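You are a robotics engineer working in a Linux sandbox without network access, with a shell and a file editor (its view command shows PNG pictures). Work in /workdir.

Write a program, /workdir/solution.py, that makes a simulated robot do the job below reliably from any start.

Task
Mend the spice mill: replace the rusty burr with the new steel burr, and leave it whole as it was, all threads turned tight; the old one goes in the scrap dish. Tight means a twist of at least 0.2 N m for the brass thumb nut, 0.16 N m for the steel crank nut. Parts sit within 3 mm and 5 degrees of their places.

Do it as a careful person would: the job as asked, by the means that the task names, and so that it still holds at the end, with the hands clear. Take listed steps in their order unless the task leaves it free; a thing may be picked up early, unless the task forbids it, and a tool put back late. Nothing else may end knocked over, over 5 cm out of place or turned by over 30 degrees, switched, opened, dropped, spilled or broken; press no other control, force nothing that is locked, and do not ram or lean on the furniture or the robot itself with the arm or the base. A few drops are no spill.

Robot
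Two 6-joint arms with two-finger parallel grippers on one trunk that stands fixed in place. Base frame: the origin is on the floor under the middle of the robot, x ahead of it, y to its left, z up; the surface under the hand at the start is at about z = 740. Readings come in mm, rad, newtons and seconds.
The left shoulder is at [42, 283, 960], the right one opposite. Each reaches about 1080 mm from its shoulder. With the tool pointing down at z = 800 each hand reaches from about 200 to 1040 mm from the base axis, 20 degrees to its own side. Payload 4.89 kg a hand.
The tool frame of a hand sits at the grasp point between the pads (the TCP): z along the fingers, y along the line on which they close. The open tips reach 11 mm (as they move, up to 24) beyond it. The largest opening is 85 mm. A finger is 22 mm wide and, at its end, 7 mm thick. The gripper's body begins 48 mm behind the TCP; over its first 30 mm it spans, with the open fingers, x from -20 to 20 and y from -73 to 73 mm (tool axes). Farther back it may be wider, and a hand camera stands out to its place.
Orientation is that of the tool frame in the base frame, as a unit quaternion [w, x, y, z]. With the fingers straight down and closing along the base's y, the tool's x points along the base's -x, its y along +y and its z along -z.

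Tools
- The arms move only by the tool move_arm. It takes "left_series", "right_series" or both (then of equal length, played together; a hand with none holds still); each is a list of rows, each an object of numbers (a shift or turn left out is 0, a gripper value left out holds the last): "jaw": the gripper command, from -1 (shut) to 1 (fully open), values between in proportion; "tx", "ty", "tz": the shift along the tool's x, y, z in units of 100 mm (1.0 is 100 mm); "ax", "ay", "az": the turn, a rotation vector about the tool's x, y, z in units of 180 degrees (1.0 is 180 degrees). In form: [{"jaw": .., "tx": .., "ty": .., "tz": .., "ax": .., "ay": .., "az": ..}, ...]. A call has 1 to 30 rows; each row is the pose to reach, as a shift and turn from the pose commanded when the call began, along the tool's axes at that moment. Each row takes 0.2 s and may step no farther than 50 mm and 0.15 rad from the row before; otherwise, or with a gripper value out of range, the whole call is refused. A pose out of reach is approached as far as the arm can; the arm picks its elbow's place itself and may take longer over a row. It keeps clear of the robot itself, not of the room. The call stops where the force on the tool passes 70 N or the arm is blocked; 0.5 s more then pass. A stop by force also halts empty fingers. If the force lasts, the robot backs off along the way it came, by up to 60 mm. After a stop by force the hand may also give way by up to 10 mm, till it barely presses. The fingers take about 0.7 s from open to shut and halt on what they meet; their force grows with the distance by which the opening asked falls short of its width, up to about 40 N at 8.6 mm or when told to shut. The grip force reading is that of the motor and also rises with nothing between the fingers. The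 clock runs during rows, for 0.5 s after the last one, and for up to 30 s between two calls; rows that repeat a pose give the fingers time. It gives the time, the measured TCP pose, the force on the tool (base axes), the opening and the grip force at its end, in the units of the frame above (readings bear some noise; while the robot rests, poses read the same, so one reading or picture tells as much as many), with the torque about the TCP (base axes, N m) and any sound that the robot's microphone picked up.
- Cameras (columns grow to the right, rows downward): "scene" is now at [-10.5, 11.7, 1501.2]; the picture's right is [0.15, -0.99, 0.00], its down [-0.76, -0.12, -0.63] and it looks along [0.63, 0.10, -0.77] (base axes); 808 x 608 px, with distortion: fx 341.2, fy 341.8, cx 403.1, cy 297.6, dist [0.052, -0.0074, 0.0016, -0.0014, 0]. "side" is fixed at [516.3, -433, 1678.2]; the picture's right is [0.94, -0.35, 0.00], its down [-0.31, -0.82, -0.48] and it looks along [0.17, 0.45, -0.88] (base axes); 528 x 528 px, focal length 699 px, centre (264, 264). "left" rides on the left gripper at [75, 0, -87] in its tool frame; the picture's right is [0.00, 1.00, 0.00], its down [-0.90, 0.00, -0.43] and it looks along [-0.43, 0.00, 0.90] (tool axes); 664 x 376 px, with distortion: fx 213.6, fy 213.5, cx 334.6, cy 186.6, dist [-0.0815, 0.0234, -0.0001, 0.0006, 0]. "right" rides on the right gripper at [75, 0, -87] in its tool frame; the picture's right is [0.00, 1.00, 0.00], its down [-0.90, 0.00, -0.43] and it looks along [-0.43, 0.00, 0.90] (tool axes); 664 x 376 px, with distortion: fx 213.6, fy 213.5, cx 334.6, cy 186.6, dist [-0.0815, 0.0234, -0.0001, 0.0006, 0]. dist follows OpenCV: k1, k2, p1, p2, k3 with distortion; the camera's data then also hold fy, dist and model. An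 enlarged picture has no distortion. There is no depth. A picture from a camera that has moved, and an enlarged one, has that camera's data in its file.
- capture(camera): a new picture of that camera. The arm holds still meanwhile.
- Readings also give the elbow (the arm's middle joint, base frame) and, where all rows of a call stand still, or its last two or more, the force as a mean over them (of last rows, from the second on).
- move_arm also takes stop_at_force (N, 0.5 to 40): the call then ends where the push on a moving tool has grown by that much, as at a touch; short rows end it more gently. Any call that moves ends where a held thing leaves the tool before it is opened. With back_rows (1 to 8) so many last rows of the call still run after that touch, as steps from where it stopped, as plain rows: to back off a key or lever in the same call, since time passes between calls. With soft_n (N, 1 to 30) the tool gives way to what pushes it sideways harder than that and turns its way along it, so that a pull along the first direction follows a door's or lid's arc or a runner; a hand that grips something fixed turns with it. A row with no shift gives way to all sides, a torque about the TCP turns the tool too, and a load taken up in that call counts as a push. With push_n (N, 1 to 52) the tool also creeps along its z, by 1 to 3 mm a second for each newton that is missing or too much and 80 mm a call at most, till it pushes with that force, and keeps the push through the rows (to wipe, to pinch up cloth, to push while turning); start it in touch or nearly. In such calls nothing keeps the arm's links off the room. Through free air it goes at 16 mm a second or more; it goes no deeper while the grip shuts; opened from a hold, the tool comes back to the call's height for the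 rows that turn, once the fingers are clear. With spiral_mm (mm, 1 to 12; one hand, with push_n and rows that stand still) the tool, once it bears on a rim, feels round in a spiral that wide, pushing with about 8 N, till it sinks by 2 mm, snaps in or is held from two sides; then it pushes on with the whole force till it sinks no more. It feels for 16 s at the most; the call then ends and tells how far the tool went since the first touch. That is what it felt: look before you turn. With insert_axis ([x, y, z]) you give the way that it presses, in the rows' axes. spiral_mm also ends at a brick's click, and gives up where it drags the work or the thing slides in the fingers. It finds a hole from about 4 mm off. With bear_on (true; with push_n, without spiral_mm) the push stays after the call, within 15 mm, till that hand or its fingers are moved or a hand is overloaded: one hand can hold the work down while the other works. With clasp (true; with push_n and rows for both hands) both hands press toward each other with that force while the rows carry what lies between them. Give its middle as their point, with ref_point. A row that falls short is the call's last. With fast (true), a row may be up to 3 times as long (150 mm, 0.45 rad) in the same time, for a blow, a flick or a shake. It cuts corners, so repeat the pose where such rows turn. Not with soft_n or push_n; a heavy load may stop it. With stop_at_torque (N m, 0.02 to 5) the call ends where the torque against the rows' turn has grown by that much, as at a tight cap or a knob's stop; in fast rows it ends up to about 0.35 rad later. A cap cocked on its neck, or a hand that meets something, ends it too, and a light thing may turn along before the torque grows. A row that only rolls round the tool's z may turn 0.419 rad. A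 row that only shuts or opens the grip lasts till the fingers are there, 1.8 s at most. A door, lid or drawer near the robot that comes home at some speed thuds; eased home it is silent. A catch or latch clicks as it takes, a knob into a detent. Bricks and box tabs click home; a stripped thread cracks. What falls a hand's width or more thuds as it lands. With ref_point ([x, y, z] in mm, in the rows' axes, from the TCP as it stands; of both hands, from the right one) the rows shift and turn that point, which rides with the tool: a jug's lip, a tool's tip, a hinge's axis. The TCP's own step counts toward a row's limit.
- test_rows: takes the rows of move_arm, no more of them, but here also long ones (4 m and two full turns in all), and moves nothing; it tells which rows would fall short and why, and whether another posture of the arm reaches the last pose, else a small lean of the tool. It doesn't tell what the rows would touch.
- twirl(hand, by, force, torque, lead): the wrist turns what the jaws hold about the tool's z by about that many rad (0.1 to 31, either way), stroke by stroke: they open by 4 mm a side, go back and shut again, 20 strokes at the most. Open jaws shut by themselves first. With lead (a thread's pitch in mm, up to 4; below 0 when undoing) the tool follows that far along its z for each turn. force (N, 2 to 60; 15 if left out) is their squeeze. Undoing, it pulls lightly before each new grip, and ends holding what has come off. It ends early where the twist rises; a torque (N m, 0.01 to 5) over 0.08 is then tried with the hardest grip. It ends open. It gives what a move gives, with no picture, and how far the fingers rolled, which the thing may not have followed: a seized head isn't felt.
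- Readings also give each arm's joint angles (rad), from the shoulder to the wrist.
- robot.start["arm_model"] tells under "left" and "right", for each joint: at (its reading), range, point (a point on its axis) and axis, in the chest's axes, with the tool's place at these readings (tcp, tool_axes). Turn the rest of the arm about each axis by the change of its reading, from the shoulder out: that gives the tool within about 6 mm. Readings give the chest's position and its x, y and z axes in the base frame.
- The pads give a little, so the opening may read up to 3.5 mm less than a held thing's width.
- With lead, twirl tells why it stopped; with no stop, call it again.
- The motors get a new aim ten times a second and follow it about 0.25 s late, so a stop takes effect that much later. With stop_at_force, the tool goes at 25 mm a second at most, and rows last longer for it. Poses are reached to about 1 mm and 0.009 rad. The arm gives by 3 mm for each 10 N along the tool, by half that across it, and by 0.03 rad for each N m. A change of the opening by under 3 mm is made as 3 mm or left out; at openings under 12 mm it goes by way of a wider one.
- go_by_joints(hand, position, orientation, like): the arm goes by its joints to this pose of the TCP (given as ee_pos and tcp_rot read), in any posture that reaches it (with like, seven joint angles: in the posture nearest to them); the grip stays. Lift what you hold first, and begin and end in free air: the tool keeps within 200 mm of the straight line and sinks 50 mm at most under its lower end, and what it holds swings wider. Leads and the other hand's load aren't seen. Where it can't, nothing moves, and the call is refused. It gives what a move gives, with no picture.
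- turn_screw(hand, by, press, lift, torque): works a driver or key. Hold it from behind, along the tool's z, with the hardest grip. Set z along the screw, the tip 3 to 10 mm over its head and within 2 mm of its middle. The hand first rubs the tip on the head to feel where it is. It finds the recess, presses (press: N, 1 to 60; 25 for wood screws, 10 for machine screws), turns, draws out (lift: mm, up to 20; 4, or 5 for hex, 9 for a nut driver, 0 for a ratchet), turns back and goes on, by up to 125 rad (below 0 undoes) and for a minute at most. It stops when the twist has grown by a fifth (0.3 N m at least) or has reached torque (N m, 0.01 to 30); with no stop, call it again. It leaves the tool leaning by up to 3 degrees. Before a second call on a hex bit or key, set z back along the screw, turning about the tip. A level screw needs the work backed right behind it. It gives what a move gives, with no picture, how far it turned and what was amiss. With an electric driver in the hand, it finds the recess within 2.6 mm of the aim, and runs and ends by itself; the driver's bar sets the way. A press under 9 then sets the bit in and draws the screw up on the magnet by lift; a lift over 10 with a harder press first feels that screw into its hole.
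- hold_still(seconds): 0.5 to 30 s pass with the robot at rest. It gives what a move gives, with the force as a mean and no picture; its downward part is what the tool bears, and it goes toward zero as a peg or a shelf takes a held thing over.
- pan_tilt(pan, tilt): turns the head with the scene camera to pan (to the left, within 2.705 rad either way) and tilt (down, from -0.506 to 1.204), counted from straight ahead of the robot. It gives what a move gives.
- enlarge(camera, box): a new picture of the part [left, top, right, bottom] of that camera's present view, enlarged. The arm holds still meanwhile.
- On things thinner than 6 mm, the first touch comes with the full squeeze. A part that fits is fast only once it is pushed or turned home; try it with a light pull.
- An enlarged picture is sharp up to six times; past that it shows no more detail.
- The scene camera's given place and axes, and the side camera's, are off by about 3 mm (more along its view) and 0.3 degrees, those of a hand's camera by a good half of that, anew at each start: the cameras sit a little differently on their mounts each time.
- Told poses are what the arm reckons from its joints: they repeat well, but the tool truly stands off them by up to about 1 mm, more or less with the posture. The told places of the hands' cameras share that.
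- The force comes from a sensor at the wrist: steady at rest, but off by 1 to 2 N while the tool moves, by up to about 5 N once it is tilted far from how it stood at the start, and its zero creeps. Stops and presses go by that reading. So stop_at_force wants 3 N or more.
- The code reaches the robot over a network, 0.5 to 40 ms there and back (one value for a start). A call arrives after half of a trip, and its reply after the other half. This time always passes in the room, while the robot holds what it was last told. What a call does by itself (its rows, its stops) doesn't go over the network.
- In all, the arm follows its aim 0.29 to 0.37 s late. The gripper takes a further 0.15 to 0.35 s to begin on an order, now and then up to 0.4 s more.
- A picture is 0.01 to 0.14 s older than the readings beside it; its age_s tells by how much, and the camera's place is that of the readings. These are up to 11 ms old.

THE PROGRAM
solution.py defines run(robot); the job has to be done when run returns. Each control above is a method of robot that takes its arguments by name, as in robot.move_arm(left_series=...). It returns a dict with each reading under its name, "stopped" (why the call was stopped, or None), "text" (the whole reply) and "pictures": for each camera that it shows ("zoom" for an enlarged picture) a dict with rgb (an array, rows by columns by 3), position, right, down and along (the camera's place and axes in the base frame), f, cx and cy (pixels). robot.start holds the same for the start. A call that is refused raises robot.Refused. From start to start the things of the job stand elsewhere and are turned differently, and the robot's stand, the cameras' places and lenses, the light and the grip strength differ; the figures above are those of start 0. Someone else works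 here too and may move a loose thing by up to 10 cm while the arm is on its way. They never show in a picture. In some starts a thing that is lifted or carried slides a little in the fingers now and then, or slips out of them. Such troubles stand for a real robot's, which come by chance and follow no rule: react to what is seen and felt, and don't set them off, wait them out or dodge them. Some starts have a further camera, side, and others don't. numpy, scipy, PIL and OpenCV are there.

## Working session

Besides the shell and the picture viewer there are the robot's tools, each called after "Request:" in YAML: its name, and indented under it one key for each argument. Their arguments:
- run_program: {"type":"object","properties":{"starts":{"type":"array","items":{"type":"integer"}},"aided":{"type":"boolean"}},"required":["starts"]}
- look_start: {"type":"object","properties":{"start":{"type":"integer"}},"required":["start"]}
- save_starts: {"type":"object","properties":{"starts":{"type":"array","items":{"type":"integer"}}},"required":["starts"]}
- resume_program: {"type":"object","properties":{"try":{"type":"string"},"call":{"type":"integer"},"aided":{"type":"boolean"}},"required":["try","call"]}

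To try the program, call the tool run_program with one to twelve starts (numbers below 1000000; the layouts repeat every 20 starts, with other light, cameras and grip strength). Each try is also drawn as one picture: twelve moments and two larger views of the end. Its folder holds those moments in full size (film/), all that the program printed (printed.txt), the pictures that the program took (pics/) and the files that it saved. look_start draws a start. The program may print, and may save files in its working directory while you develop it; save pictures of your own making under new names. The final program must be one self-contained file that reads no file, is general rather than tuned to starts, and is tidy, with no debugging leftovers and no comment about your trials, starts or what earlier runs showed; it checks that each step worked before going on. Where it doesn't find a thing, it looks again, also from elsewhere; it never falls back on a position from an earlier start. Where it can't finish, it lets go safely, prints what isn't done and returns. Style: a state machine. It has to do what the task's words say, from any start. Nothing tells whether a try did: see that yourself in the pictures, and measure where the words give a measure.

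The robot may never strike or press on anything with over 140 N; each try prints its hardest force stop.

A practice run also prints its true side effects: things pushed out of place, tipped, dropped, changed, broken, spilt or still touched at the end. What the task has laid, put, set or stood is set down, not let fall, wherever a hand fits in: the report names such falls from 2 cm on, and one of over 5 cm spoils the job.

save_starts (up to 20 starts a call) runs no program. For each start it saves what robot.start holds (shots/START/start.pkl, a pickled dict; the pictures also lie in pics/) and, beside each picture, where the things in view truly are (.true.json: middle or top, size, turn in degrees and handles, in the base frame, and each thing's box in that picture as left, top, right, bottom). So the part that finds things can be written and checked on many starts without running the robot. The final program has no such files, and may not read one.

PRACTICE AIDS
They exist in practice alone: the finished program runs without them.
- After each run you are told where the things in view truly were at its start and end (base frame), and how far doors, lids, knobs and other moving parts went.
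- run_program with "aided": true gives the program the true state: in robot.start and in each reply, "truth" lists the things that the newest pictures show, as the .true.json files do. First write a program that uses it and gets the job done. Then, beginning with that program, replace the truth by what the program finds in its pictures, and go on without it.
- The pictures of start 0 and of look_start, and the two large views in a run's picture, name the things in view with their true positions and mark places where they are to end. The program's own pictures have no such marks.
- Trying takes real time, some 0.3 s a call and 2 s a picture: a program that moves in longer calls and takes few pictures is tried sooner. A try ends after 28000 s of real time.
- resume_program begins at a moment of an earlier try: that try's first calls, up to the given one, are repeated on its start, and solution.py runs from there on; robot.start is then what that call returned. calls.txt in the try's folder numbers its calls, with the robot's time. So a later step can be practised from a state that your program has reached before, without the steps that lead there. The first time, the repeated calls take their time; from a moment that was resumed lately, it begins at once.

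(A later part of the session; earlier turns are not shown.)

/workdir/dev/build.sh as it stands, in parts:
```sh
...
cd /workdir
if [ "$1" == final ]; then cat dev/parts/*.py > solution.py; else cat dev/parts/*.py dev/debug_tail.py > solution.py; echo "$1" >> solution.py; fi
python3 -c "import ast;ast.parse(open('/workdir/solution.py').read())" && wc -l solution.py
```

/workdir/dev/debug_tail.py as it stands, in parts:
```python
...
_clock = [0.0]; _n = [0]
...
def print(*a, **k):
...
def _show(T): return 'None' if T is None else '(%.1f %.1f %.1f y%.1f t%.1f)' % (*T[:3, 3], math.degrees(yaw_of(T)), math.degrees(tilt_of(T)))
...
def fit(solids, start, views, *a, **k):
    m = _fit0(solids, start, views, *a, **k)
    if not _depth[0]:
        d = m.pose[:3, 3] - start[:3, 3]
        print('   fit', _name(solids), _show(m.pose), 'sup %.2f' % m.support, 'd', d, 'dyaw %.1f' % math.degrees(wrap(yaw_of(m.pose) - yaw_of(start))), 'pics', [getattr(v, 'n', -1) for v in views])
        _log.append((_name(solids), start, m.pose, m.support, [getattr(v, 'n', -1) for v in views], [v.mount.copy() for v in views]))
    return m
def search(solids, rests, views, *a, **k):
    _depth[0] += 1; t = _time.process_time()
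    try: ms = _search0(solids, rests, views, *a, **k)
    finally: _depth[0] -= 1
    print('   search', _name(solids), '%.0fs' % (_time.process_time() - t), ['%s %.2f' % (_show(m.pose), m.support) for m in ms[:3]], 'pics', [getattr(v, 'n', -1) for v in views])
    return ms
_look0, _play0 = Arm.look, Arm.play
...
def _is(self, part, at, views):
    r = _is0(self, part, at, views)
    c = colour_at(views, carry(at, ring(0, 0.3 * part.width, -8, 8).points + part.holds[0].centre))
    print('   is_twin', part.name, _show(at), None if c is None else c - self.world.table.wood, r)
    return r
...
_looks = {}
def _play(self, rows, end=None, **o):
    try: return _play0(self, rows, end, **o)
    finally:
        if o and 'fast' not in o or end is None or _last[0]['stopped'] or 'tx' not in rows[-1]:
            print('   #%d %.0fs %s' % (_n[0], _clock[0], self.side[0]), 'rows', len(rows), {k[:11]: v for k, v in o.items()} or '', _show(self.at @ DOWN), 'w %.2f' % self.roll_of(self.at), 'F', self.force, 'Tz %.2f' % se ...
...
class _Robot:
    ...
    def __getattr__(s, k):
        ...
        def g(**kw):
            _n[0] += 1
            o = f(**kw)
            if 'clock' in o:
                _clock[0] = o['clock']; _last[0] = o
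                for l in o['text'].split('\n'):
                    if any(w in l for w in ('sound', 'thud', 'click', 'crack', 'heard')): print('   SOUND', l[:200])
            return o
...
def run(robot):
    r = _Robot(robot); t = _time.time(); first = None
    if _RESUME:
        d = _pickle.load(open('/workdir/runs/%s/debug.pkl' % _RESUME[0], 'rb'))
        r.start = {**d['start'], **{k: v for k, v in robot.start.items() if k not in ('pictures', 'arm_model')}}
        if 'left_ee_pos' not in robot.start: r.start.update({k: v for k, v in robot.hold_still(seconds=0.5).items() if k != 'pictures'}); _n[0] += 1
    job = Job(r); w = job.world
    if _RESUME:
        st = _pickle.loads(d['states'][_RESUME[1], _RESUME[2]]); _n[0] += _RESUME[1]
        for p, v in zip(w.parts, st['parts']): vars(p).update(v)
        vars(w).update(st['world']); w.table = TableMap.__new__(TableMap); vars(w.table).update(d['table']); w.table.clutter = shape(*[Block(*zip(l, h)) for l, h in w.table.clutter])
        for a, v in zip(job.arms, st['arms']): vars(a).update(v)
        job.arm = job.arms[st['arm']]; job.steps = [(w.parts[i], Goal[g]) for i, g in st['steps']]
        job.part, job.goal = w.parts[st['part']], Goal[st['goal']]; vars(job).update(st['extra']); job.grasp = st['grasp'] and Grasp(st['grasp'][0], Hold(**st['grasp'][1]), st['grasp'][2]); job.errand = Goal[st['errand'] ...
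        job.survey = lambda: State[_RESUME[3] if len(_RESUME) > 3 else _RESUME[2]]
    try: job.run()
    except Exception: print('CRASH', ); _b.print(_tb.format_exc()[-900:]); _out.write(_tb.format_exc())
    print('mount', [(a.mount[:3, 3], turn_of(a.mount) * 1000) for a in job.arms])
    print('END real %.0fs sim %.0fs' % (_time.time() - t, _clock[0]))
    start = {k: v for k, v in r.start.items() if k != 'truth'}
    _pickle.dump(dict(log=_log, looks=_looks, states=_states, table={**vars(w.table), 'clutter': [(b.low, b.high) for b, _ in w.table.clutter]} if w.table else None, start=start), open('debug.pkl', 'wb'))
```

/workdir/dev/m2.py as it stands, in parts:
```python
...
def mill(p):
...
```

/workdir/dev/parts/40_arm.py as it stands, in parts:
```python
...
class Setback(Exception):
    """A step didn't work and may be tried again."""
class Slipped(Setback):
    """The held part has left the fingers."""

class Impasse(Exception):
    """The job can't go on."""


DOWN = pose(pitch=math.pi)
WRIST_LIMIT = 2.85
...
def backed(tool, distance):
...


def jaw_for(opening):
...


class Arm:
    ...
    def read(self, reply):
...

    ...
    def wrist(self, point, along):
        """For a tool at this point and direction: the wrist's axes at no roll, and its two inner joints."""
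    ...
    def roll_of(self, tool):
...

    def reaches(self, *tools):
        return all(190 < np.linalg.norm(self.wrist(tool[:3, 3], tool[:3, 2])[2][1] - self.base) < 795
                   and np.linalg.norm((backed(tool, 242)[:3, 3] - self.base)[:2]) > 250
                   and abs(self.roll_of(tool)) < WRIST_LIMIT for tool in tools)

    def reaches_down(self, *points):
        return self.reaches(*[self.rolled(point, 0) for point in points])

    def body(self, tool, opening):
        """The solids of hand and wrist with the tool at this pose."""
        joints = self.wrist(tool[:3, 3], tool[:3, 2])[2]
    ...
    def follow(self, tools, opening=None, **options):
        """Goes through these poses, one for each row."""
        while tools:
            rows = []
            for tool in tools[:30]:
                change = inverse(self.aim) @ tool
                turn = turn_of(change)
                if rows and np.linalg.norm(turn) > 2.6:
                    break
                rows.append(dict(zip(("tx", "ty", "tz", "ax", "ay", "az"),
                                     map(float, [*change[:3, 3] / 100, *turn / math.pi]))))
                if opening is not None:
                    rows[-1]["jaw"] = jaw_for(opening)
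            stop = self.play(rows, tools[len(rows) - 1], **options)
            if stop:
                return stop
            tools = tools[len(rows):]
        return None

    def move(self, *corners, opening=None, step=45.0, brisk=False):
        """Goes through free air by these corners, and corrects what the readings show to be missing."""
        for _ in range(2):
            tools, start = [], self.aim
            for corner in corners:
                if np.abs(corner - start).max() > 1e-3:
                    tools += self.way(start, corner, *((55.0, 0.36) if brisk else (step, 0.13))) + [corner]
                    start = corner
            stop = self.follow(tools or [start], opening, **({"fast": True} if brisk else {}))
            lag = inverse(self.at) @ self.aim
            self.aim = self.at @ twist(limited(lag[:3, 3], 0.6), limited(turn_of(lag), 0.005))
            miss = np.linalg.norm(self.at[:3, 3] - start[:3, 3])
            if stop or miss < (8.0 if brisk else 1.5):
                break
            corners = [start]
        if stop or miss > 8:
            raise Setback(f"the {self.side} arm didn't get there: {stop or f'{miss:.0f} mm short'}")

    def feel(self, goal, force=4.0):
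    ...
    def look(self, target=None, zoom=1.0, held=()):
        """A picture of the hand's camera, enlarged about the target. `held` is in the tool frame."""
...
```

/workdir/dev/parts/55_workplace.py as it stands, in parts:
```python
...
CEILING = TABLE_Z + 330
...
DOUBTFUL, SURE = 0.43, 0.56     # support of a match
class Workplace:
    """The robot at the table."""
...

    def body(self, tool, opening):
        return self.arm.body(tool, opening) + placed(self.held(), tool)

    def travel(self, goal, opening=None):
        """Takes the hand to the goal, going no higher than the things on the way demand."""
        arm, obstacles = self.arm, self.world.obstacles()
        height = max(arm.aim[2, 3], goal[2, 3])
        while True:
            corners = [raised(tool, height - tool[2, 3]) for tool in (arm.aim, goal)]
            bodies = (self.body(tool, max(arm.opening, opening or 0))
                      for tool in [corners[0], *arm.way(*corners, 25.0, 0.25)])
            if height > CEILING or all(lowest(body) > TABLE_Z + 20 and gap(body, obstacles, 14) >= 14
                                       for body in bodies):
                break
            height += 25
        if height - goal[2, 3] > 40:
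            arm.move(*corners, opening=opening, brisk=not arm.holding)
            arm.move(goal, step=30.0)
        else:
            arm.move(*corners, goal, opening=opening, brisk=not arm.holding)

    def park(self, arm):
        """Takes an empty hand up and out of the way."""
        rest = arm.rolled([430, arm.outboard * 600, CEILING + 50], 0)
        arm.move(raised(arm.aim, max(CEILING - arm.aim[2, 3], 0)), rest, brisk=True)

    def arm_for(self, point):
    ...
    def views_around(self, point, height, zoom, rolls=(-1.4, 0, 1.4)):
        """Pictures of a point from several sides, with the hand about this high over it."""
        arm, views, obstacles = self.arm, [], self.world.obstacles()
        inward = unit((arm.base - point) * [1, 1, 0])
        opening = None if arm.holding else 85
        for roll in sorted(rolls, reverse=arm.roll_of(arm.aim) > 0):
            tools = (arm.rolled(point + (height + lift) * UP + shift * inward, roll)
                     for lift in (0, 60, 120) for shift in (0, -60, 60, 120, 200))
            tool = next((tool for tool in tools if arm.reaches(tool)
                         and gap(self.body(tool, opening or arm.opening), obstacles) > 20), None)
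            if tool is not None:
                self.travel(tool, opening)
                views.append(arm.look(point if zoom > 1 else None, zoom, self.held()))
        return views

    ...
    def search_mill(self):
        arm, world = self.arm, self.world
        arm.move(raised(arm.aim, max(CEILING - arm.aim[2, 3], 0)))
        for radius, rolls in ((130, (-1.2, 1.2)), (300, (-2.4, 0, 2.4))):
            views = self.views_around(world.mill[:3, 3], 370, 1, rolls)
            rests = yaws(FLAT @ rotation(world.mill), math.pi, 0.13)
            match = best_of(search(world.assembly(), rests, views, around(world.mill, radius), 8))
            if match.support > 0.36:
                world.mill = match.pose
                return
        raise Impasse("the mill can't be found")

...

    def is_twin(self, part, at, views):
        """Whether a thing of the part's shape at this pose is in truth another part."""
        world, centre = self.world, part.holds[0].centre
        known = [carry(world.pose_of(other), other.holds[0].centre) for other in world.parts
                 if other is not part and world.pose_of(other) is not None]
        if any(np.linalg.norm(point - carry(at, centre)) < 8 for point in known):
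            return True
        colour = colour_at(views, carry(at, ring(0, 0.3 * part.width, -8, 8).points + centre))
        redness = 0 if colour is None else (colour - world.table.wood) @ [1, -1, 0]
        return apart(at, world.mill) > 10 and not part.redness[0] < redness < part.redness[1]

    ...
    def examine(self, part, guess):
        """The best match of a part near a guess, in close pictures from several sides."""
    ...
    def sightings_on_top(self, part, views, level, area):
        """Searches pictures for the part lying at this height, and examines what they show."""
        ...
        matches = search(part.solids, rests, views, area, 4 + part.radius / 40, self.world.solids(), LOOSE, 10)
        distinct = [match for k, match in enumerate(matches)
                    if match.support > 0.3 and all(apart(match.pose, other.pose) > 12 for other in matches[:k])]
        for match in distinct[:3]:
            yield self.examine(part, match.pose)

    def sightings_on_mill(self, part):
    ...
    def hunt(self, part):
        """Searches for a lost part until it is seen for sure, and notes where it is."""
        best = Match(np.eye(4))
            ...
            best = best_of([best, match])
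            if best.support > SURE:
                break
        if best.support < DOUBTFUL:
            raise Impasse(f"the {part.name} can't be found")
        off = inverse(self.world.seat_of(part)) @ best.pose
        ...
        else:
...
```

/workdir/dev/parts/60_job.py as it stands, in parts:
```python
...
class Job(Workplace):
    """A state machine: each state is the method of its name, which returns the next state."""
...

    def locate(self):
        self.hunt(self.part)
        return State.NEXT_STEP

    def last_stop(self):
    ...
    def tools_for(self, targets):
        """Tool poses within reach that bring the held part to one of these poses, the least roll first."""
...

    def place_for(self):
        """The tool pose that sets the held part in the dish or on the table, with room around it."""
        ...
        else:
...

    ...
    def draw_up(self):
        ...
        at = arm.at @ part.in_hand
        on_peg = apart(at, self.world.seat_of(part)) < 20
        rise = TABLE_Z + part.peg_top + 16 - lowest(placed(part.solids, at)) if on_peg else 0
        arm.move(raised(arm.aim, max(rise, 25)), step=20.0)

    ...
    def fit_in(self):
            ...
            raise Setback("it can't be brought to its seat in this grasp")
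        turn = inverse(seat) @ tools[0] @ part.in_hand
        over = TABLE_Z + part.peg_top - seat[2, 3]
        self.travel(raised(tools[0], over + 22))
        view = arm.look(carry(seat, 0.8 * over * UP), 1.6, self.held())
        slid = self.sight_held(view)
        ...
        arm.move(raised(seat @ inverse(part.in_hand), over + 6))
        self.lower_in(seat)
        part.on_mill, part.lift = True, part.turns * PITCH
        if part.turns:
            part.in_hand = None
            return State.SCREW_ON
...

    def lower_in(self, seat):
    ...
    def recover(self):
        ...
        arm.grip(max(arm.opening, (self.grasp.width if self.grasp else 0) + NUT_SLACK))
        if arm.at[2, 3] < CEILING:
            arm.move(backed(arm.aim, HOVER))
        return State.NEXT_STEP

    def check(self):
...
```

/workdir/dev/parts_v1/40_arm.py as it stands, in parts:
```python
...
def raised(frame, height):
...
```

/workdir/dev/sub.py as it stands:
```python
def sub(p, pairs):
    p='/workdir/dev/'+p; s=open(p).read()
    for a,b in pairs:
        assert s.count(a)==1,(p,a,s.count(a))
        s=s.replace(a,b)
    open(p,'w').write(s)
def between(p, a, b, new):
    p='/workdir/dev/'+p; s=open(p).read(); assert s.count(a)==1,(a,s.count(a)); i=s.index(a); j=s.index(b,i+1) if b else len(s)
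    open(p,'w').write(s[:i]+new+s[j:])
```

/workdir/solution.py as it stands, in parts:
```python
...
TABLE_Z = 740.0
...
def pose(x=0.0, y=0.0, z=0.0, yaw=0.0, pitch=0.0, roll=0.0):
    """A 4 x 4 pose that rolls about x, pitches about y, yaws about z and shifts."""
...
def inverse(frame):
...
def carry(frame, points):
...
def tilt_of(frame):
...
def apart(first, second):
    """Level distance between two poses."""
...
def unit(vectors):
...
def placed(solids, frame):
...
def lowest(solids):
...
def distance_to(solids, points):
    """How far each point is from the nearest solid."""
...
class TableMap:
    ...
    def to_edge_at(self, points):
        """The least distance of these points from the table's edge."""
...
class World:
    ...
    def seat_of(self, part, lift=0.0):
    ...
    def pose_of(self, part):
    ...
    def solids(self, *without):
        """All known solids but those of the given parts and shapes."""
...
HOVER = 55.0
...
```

```bash
cd /workdir; python3 - <<'E'
exec(open('/workdir/dev/sub.py').read())
sub('parts/40_arm.py',[
('''class Impasse(Exception):''','''class FellShort(Setback):
    """A pose lies beyond the arm's reach."""


class Impasse(Exception):'''),
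('''    def reaches(self, *tools):
        return all(190 < np.linalg.norm(self.wrist(tool[:3, 3], tool[:3, 2])[2][1] - self.base) < 795
                   and np.linalg.norm((backed(tool, 242)[:3, 3] - self.base)[:2]) > 250
                   and abs(self.roll_of(tool)) < WRIST_LIMIT for tool in tools)
''','''    def reaches(self, *tools):
        for tool in tools:
            stretch = np.linalg.norm(self.wrist(tool[:3, 3], tool[:3, 2])[2][1] - self.base)
            x, y, _ = backed(tool, 242)[:3, 3] - self.base
            across = -self.outboard * math.atan2(y, x)
            if not (190 < stretch < 795 and math.hypot(x, y) > 250 and across < 1.15
                    and abs(self.roll_of(tool)) < WRIST_LIMIT):
                return False
        return True
'''),
('''    def body(self, tool, opening):
        """The solids of hand''','''    def lifted(self, tool, height):
        """The tool pose at this height at least, drawn toward the shoulder as far as reach demands."""
        high = raised(tool, max(height - tool[2, 3], 0))
        inward = unit((self.base - tool[:3, 3]) * [1, 1, 0])
        return next(filter(self.reaches, (pose(*shift * inward) @ high for shift in range(0, 200, 20))), high)

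    def body(self, tool, opening):
        """The solids of hand'''),
('''        if stop or miss > 8:
            raise Setback(f"the {self.side} arm didn't get there: {stop or f'{miss:.0f} mm short'}")
''','''        if stop:
            raise Setback(f"the {self.side} arm was stopped: {stop}")
        if miss > 8:
            raise FellShort(f"the {self.side} arm fell {miss:.0f} mm short")
'''),
])
sub('parts/55_workplace.py',[
("corners = [raised(tool, height - tool[2, 3]) for tool in (arm.aim, goal)]","corners = [arm.lifted(tool, height) for tool in (arm.aim, goal)]"),
('''        arm.move(raised(arm.aim, max(CEILING - arm.aim[2, 3], 0)), rest, brisk=True)
''','''        with suppress(FellShort):
            arm.move(arm.lifted(arm.aim, CEILING), rest, brisk=True)
'''),
('''                self.travel(tool, opening)
                views.append(arm.look(point if''','''                with suppress(FellShort):
                    self.travel(tool, opening)
                views.append(arm.look(point if'''),
("arm.move(raised(arm.aim, max(CEILING - arm.aim[2, 3], 0)),\n","arm.move(arm.lifted(arm.aim, CEILING),\n"),
("arm.move(raised(arm.aim, max(CEILING - arm.aim[2, 3], 0)))\n","arm.move(arm.lifted(arm.aim, CEILING))\n"),
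('''    def is_twin(self, part, at, views):
        """Whether a thing of the part's shape at this pose is in truth another part."""
        world, centre = self.world, part.holds[0].centre
        known = [carry(world.pose_of(other), other.holds[0].centre) for other in world.parts
                 if other is not part and world.pose_of(other) is not None]
        if any(np.linalg.norm(point - carry(at, centre)) < 8 for point in known):
            return True
''','''    def is_twin(self, part, at, views):
        """Whether a thing of the part's shape at this pose is in truth another thing."""
        world, centre = self.world, part.holds[0].centre
        if distance_to(world.solids(), carry(at, [centre]))[0] < 5:
            return True
'''),
('''        distinct = [match for k, match in enumerate(matches)
                    if match.support > 0.3 and all(apart(match.pose, other.pose) > 12 for other in matches[:k])]
        for match in distinct[:3]:
            yield self.examine(part, match.pose)
''','''        examined = []
        for match in matches:
            middle = part.middle(match.pose)
            if (match.weakest > 0.3 and len(examined) < 2 and not self.is_twin(part, match.pose, views=[])
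                    and all(np.linalg.norm(middle - other) > 20 for other in examined)):
                examined.append(middle)
                yield self.examine(part, match.pose)
'''),
('''            if best.support > SURE:
                break
        if best.support < DOUBTFUL:
''','''            if best.weakest > SURE:
                break
        if best.weakest < DOUBTFUL:
'''),
])
sub('parts/60_job.py',[
('''    def locate(self):
        self.hunt(self.part)
''','''    def locate(self):
        self.patience -= 5
        self.hunt(self.part)
'''),
('''    def place_for(self):''','''    def knob_inward(self, at):
        """The tool pose that holds the crank by quarter turns from this pose, so that it points over the table."""
        def over_table(tool):
            return min(self.world.table.to_edge_at(carry(tool @ self.part.in_hand, [(150, 0, 0)])), 250)

        return max(self.tools_for([at @ pose(yaw=quarters * math.pi / 2) for quarters in range(4)]),
                   key=over_table, default=at @ inverse(self.part.in_hand))

    def place_for(self):'''),
('''        on_peg = apart(at, self.world.seat_of(part)) < 20
        rise = TABLE_Z + part.peg_top + 16 - lowest(placed(part.solids, at)) if on_peg else 0
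''','''        off_peg = apart(at, self.world.seat_of(part))
        if part is self.world.crank and off_peg < 4 and tilt_of(at) < 0.1:
            arm.move(self.knob_inward(at))
        rise = TABLE_Z + part.peg_top + 16 - lowest(placed(part.solids, at)) if off_peg < 20 else 0
'''),
('''        turn = inverse(seat) @ tools[0] @ part.in_hand
        over = TABLE_Z + part.peg_top - seat[2, 3]
        self.travel(raised(tools[0], over + 22))
''','''        tool = self.knob_inward(seat) if part is world.crank else tools[0]
        turn = inverse(seat) @ tool @ part.in_hand
        over = TABLE_Z + part.peg_top - seat[2, 3]
        self.travel(raised(tool, over + 22))
'''),
('''        self.lower_in(seat)
''','''        self.lower_in(seat)
        if part is world.crank:
            arm.move(raised(arm.at @ part.in_hand @ inverse(part.in_hand @ turn), 1.5))
'''),
('''        if arm.at[2, 3] < CEILING:
            arm.move(backed(arm.aim, HOVER))
''','''        if arm.at[2, 3] < CEILING:
            with suppress(FellShort):
                arm.move(backed(arm.aim, HOVER))
'''),
])
sub('debug_tail.py',[
("'sup %.2f' % m.support, 'd'","'sup %.2f/%.2f' % (m.support, m.weakest), 'd'"),
("['%s %.2f' % (_show(m.pose), m.support) for m in ms[:3]]","['%s %.2f/%.2f' % (_show(m.pose), m.support, m.weakest) for m in ms[:3]]"),
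("    print('   is_twin', part.name","    if views: print('   is_twin', part.name"),
('''def _play(self, rows, end=None, **o):
    try: return _play0(self, rows, end, **o)
''','''_DROP = None; _rng = [None]; _left = [None]
_TRUE = {'steel crank nut': 'steel crank nut', 'brass thumb nut': 'brass thumb nut', 'crank': 'mill crank', 'hopper': 'copper hopper', 'rusty burr': 'rusty burr', 'steel burr': 'steel burr'}
_told = set()
_lo0 = Job.lift_off
def _lo(self, in_hand):
    _left[0] = None
    if _DROP:
        r = _rng[0]; on = apart(self.arm.at, self.world.mill) < 110
        key = (self.part.name, on)
        if r.random() < _DROP.get(self.part.name, _DROP['*']) * (1 if on else _DROP['table']) * (0.3 if key in _told else 1):
            _left[0] = r.uniform(15, 110) if r.random() < _DROP['early'] else r.uniform(110, 520); _told.add(key)
    return _lo0(self, in_hand)
Job.lift_off = _lo
_hu0 = Workplace.hunt
def _hu(self, part):
    _seen.clear(); _seek[0] = _TRUE[part.name]; t = _clock[0]
    try: return _hu0(self, part)
    finally:
        _seek[0] = None
        print('   HUNT', part.name, '%.0fs' % (_clock[0] - t), 'on mill' if part.on_mill else _show(part.pose), 'middle', None if part.lost else part.middle(self.world.pose_of(part)).round(), 'mill', self.world.mill[:2, 3].round(), 'TRUE', list(_seen))
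Workplace.hunt = _hu
_seen = {}; _seek = [None]
def _play(self, rows, end=None, **o):
    if self.holding and _left[0] is not None and not o and 'tx' in rows[0]:
        P = np.array([[0, 0, 0]] + [[r['tx'], r['ty'], r['tz']] for r in rows]) * 100; L = np.cumsum(np.linalg.norm(np.diff(P, axis=0), axis=1))
        if L[-1] > _left[0]:
            k = int(np.argmax(L > _left[0])); _left[0] = None; w = self.holding; self.holding = 0.0
            rows = [dict(r) for r in (rows + [rows[-1]] * 3)[:k + 3]]
            for r in rows[k:]: r['jaw'] = jaw_for(w + 7)
            _play0(self, rows); self.aim = self.at; _play0(self, [{'jaw': -1}])
            print('   DROP after %.0f mm' % L[k], _show(self.at @ DOWN), 'op', self.opening)
            raise Slipped('forced drop')
        _left[0] -= L[-1]
    try: return _play0(self, rows, end, **o)
'''),
('''            if 'clock' in o:
''','''            if _seek[0] and o.get('truth'):
                for t in (o['truth']['things'] if isinstance(o['truth'], dict) else o['truth']):
                    if t['name'] == _seek[0]: _seen[(*[int(x) for x in t['centre']], 'y%d t%d' % (t['yaw'], t['tilt']))] = 1
            if 'clock' in o:
'''),
('''    job = Job(r); w = job.world
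''','''    job = Job(r); w = job.world
    if _DROP: _rng[0] = np.random.default_rng([int(r.start['pictures']['scene']['rgb'].sum()), _DROP['seed']])
'''),
])
E
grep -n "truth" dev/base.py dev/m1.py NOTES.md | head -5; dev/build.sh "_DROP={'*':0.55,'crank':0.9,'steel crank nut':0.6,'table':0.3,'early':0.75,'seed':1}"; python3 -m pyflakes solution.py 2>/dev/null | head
```

```text
dev/base.py:53:def truth(o,name):
dev/base.py:54:    return [t for t in o['truth'] if t['name']==name]
dev/base.py:56:    print('    ',[(t['name'][-9:],t.get('centre'),t.get('yaw'),t.get('tilt')) for t in o['truth'] if t['name'] in names])
2017 solution.py
```

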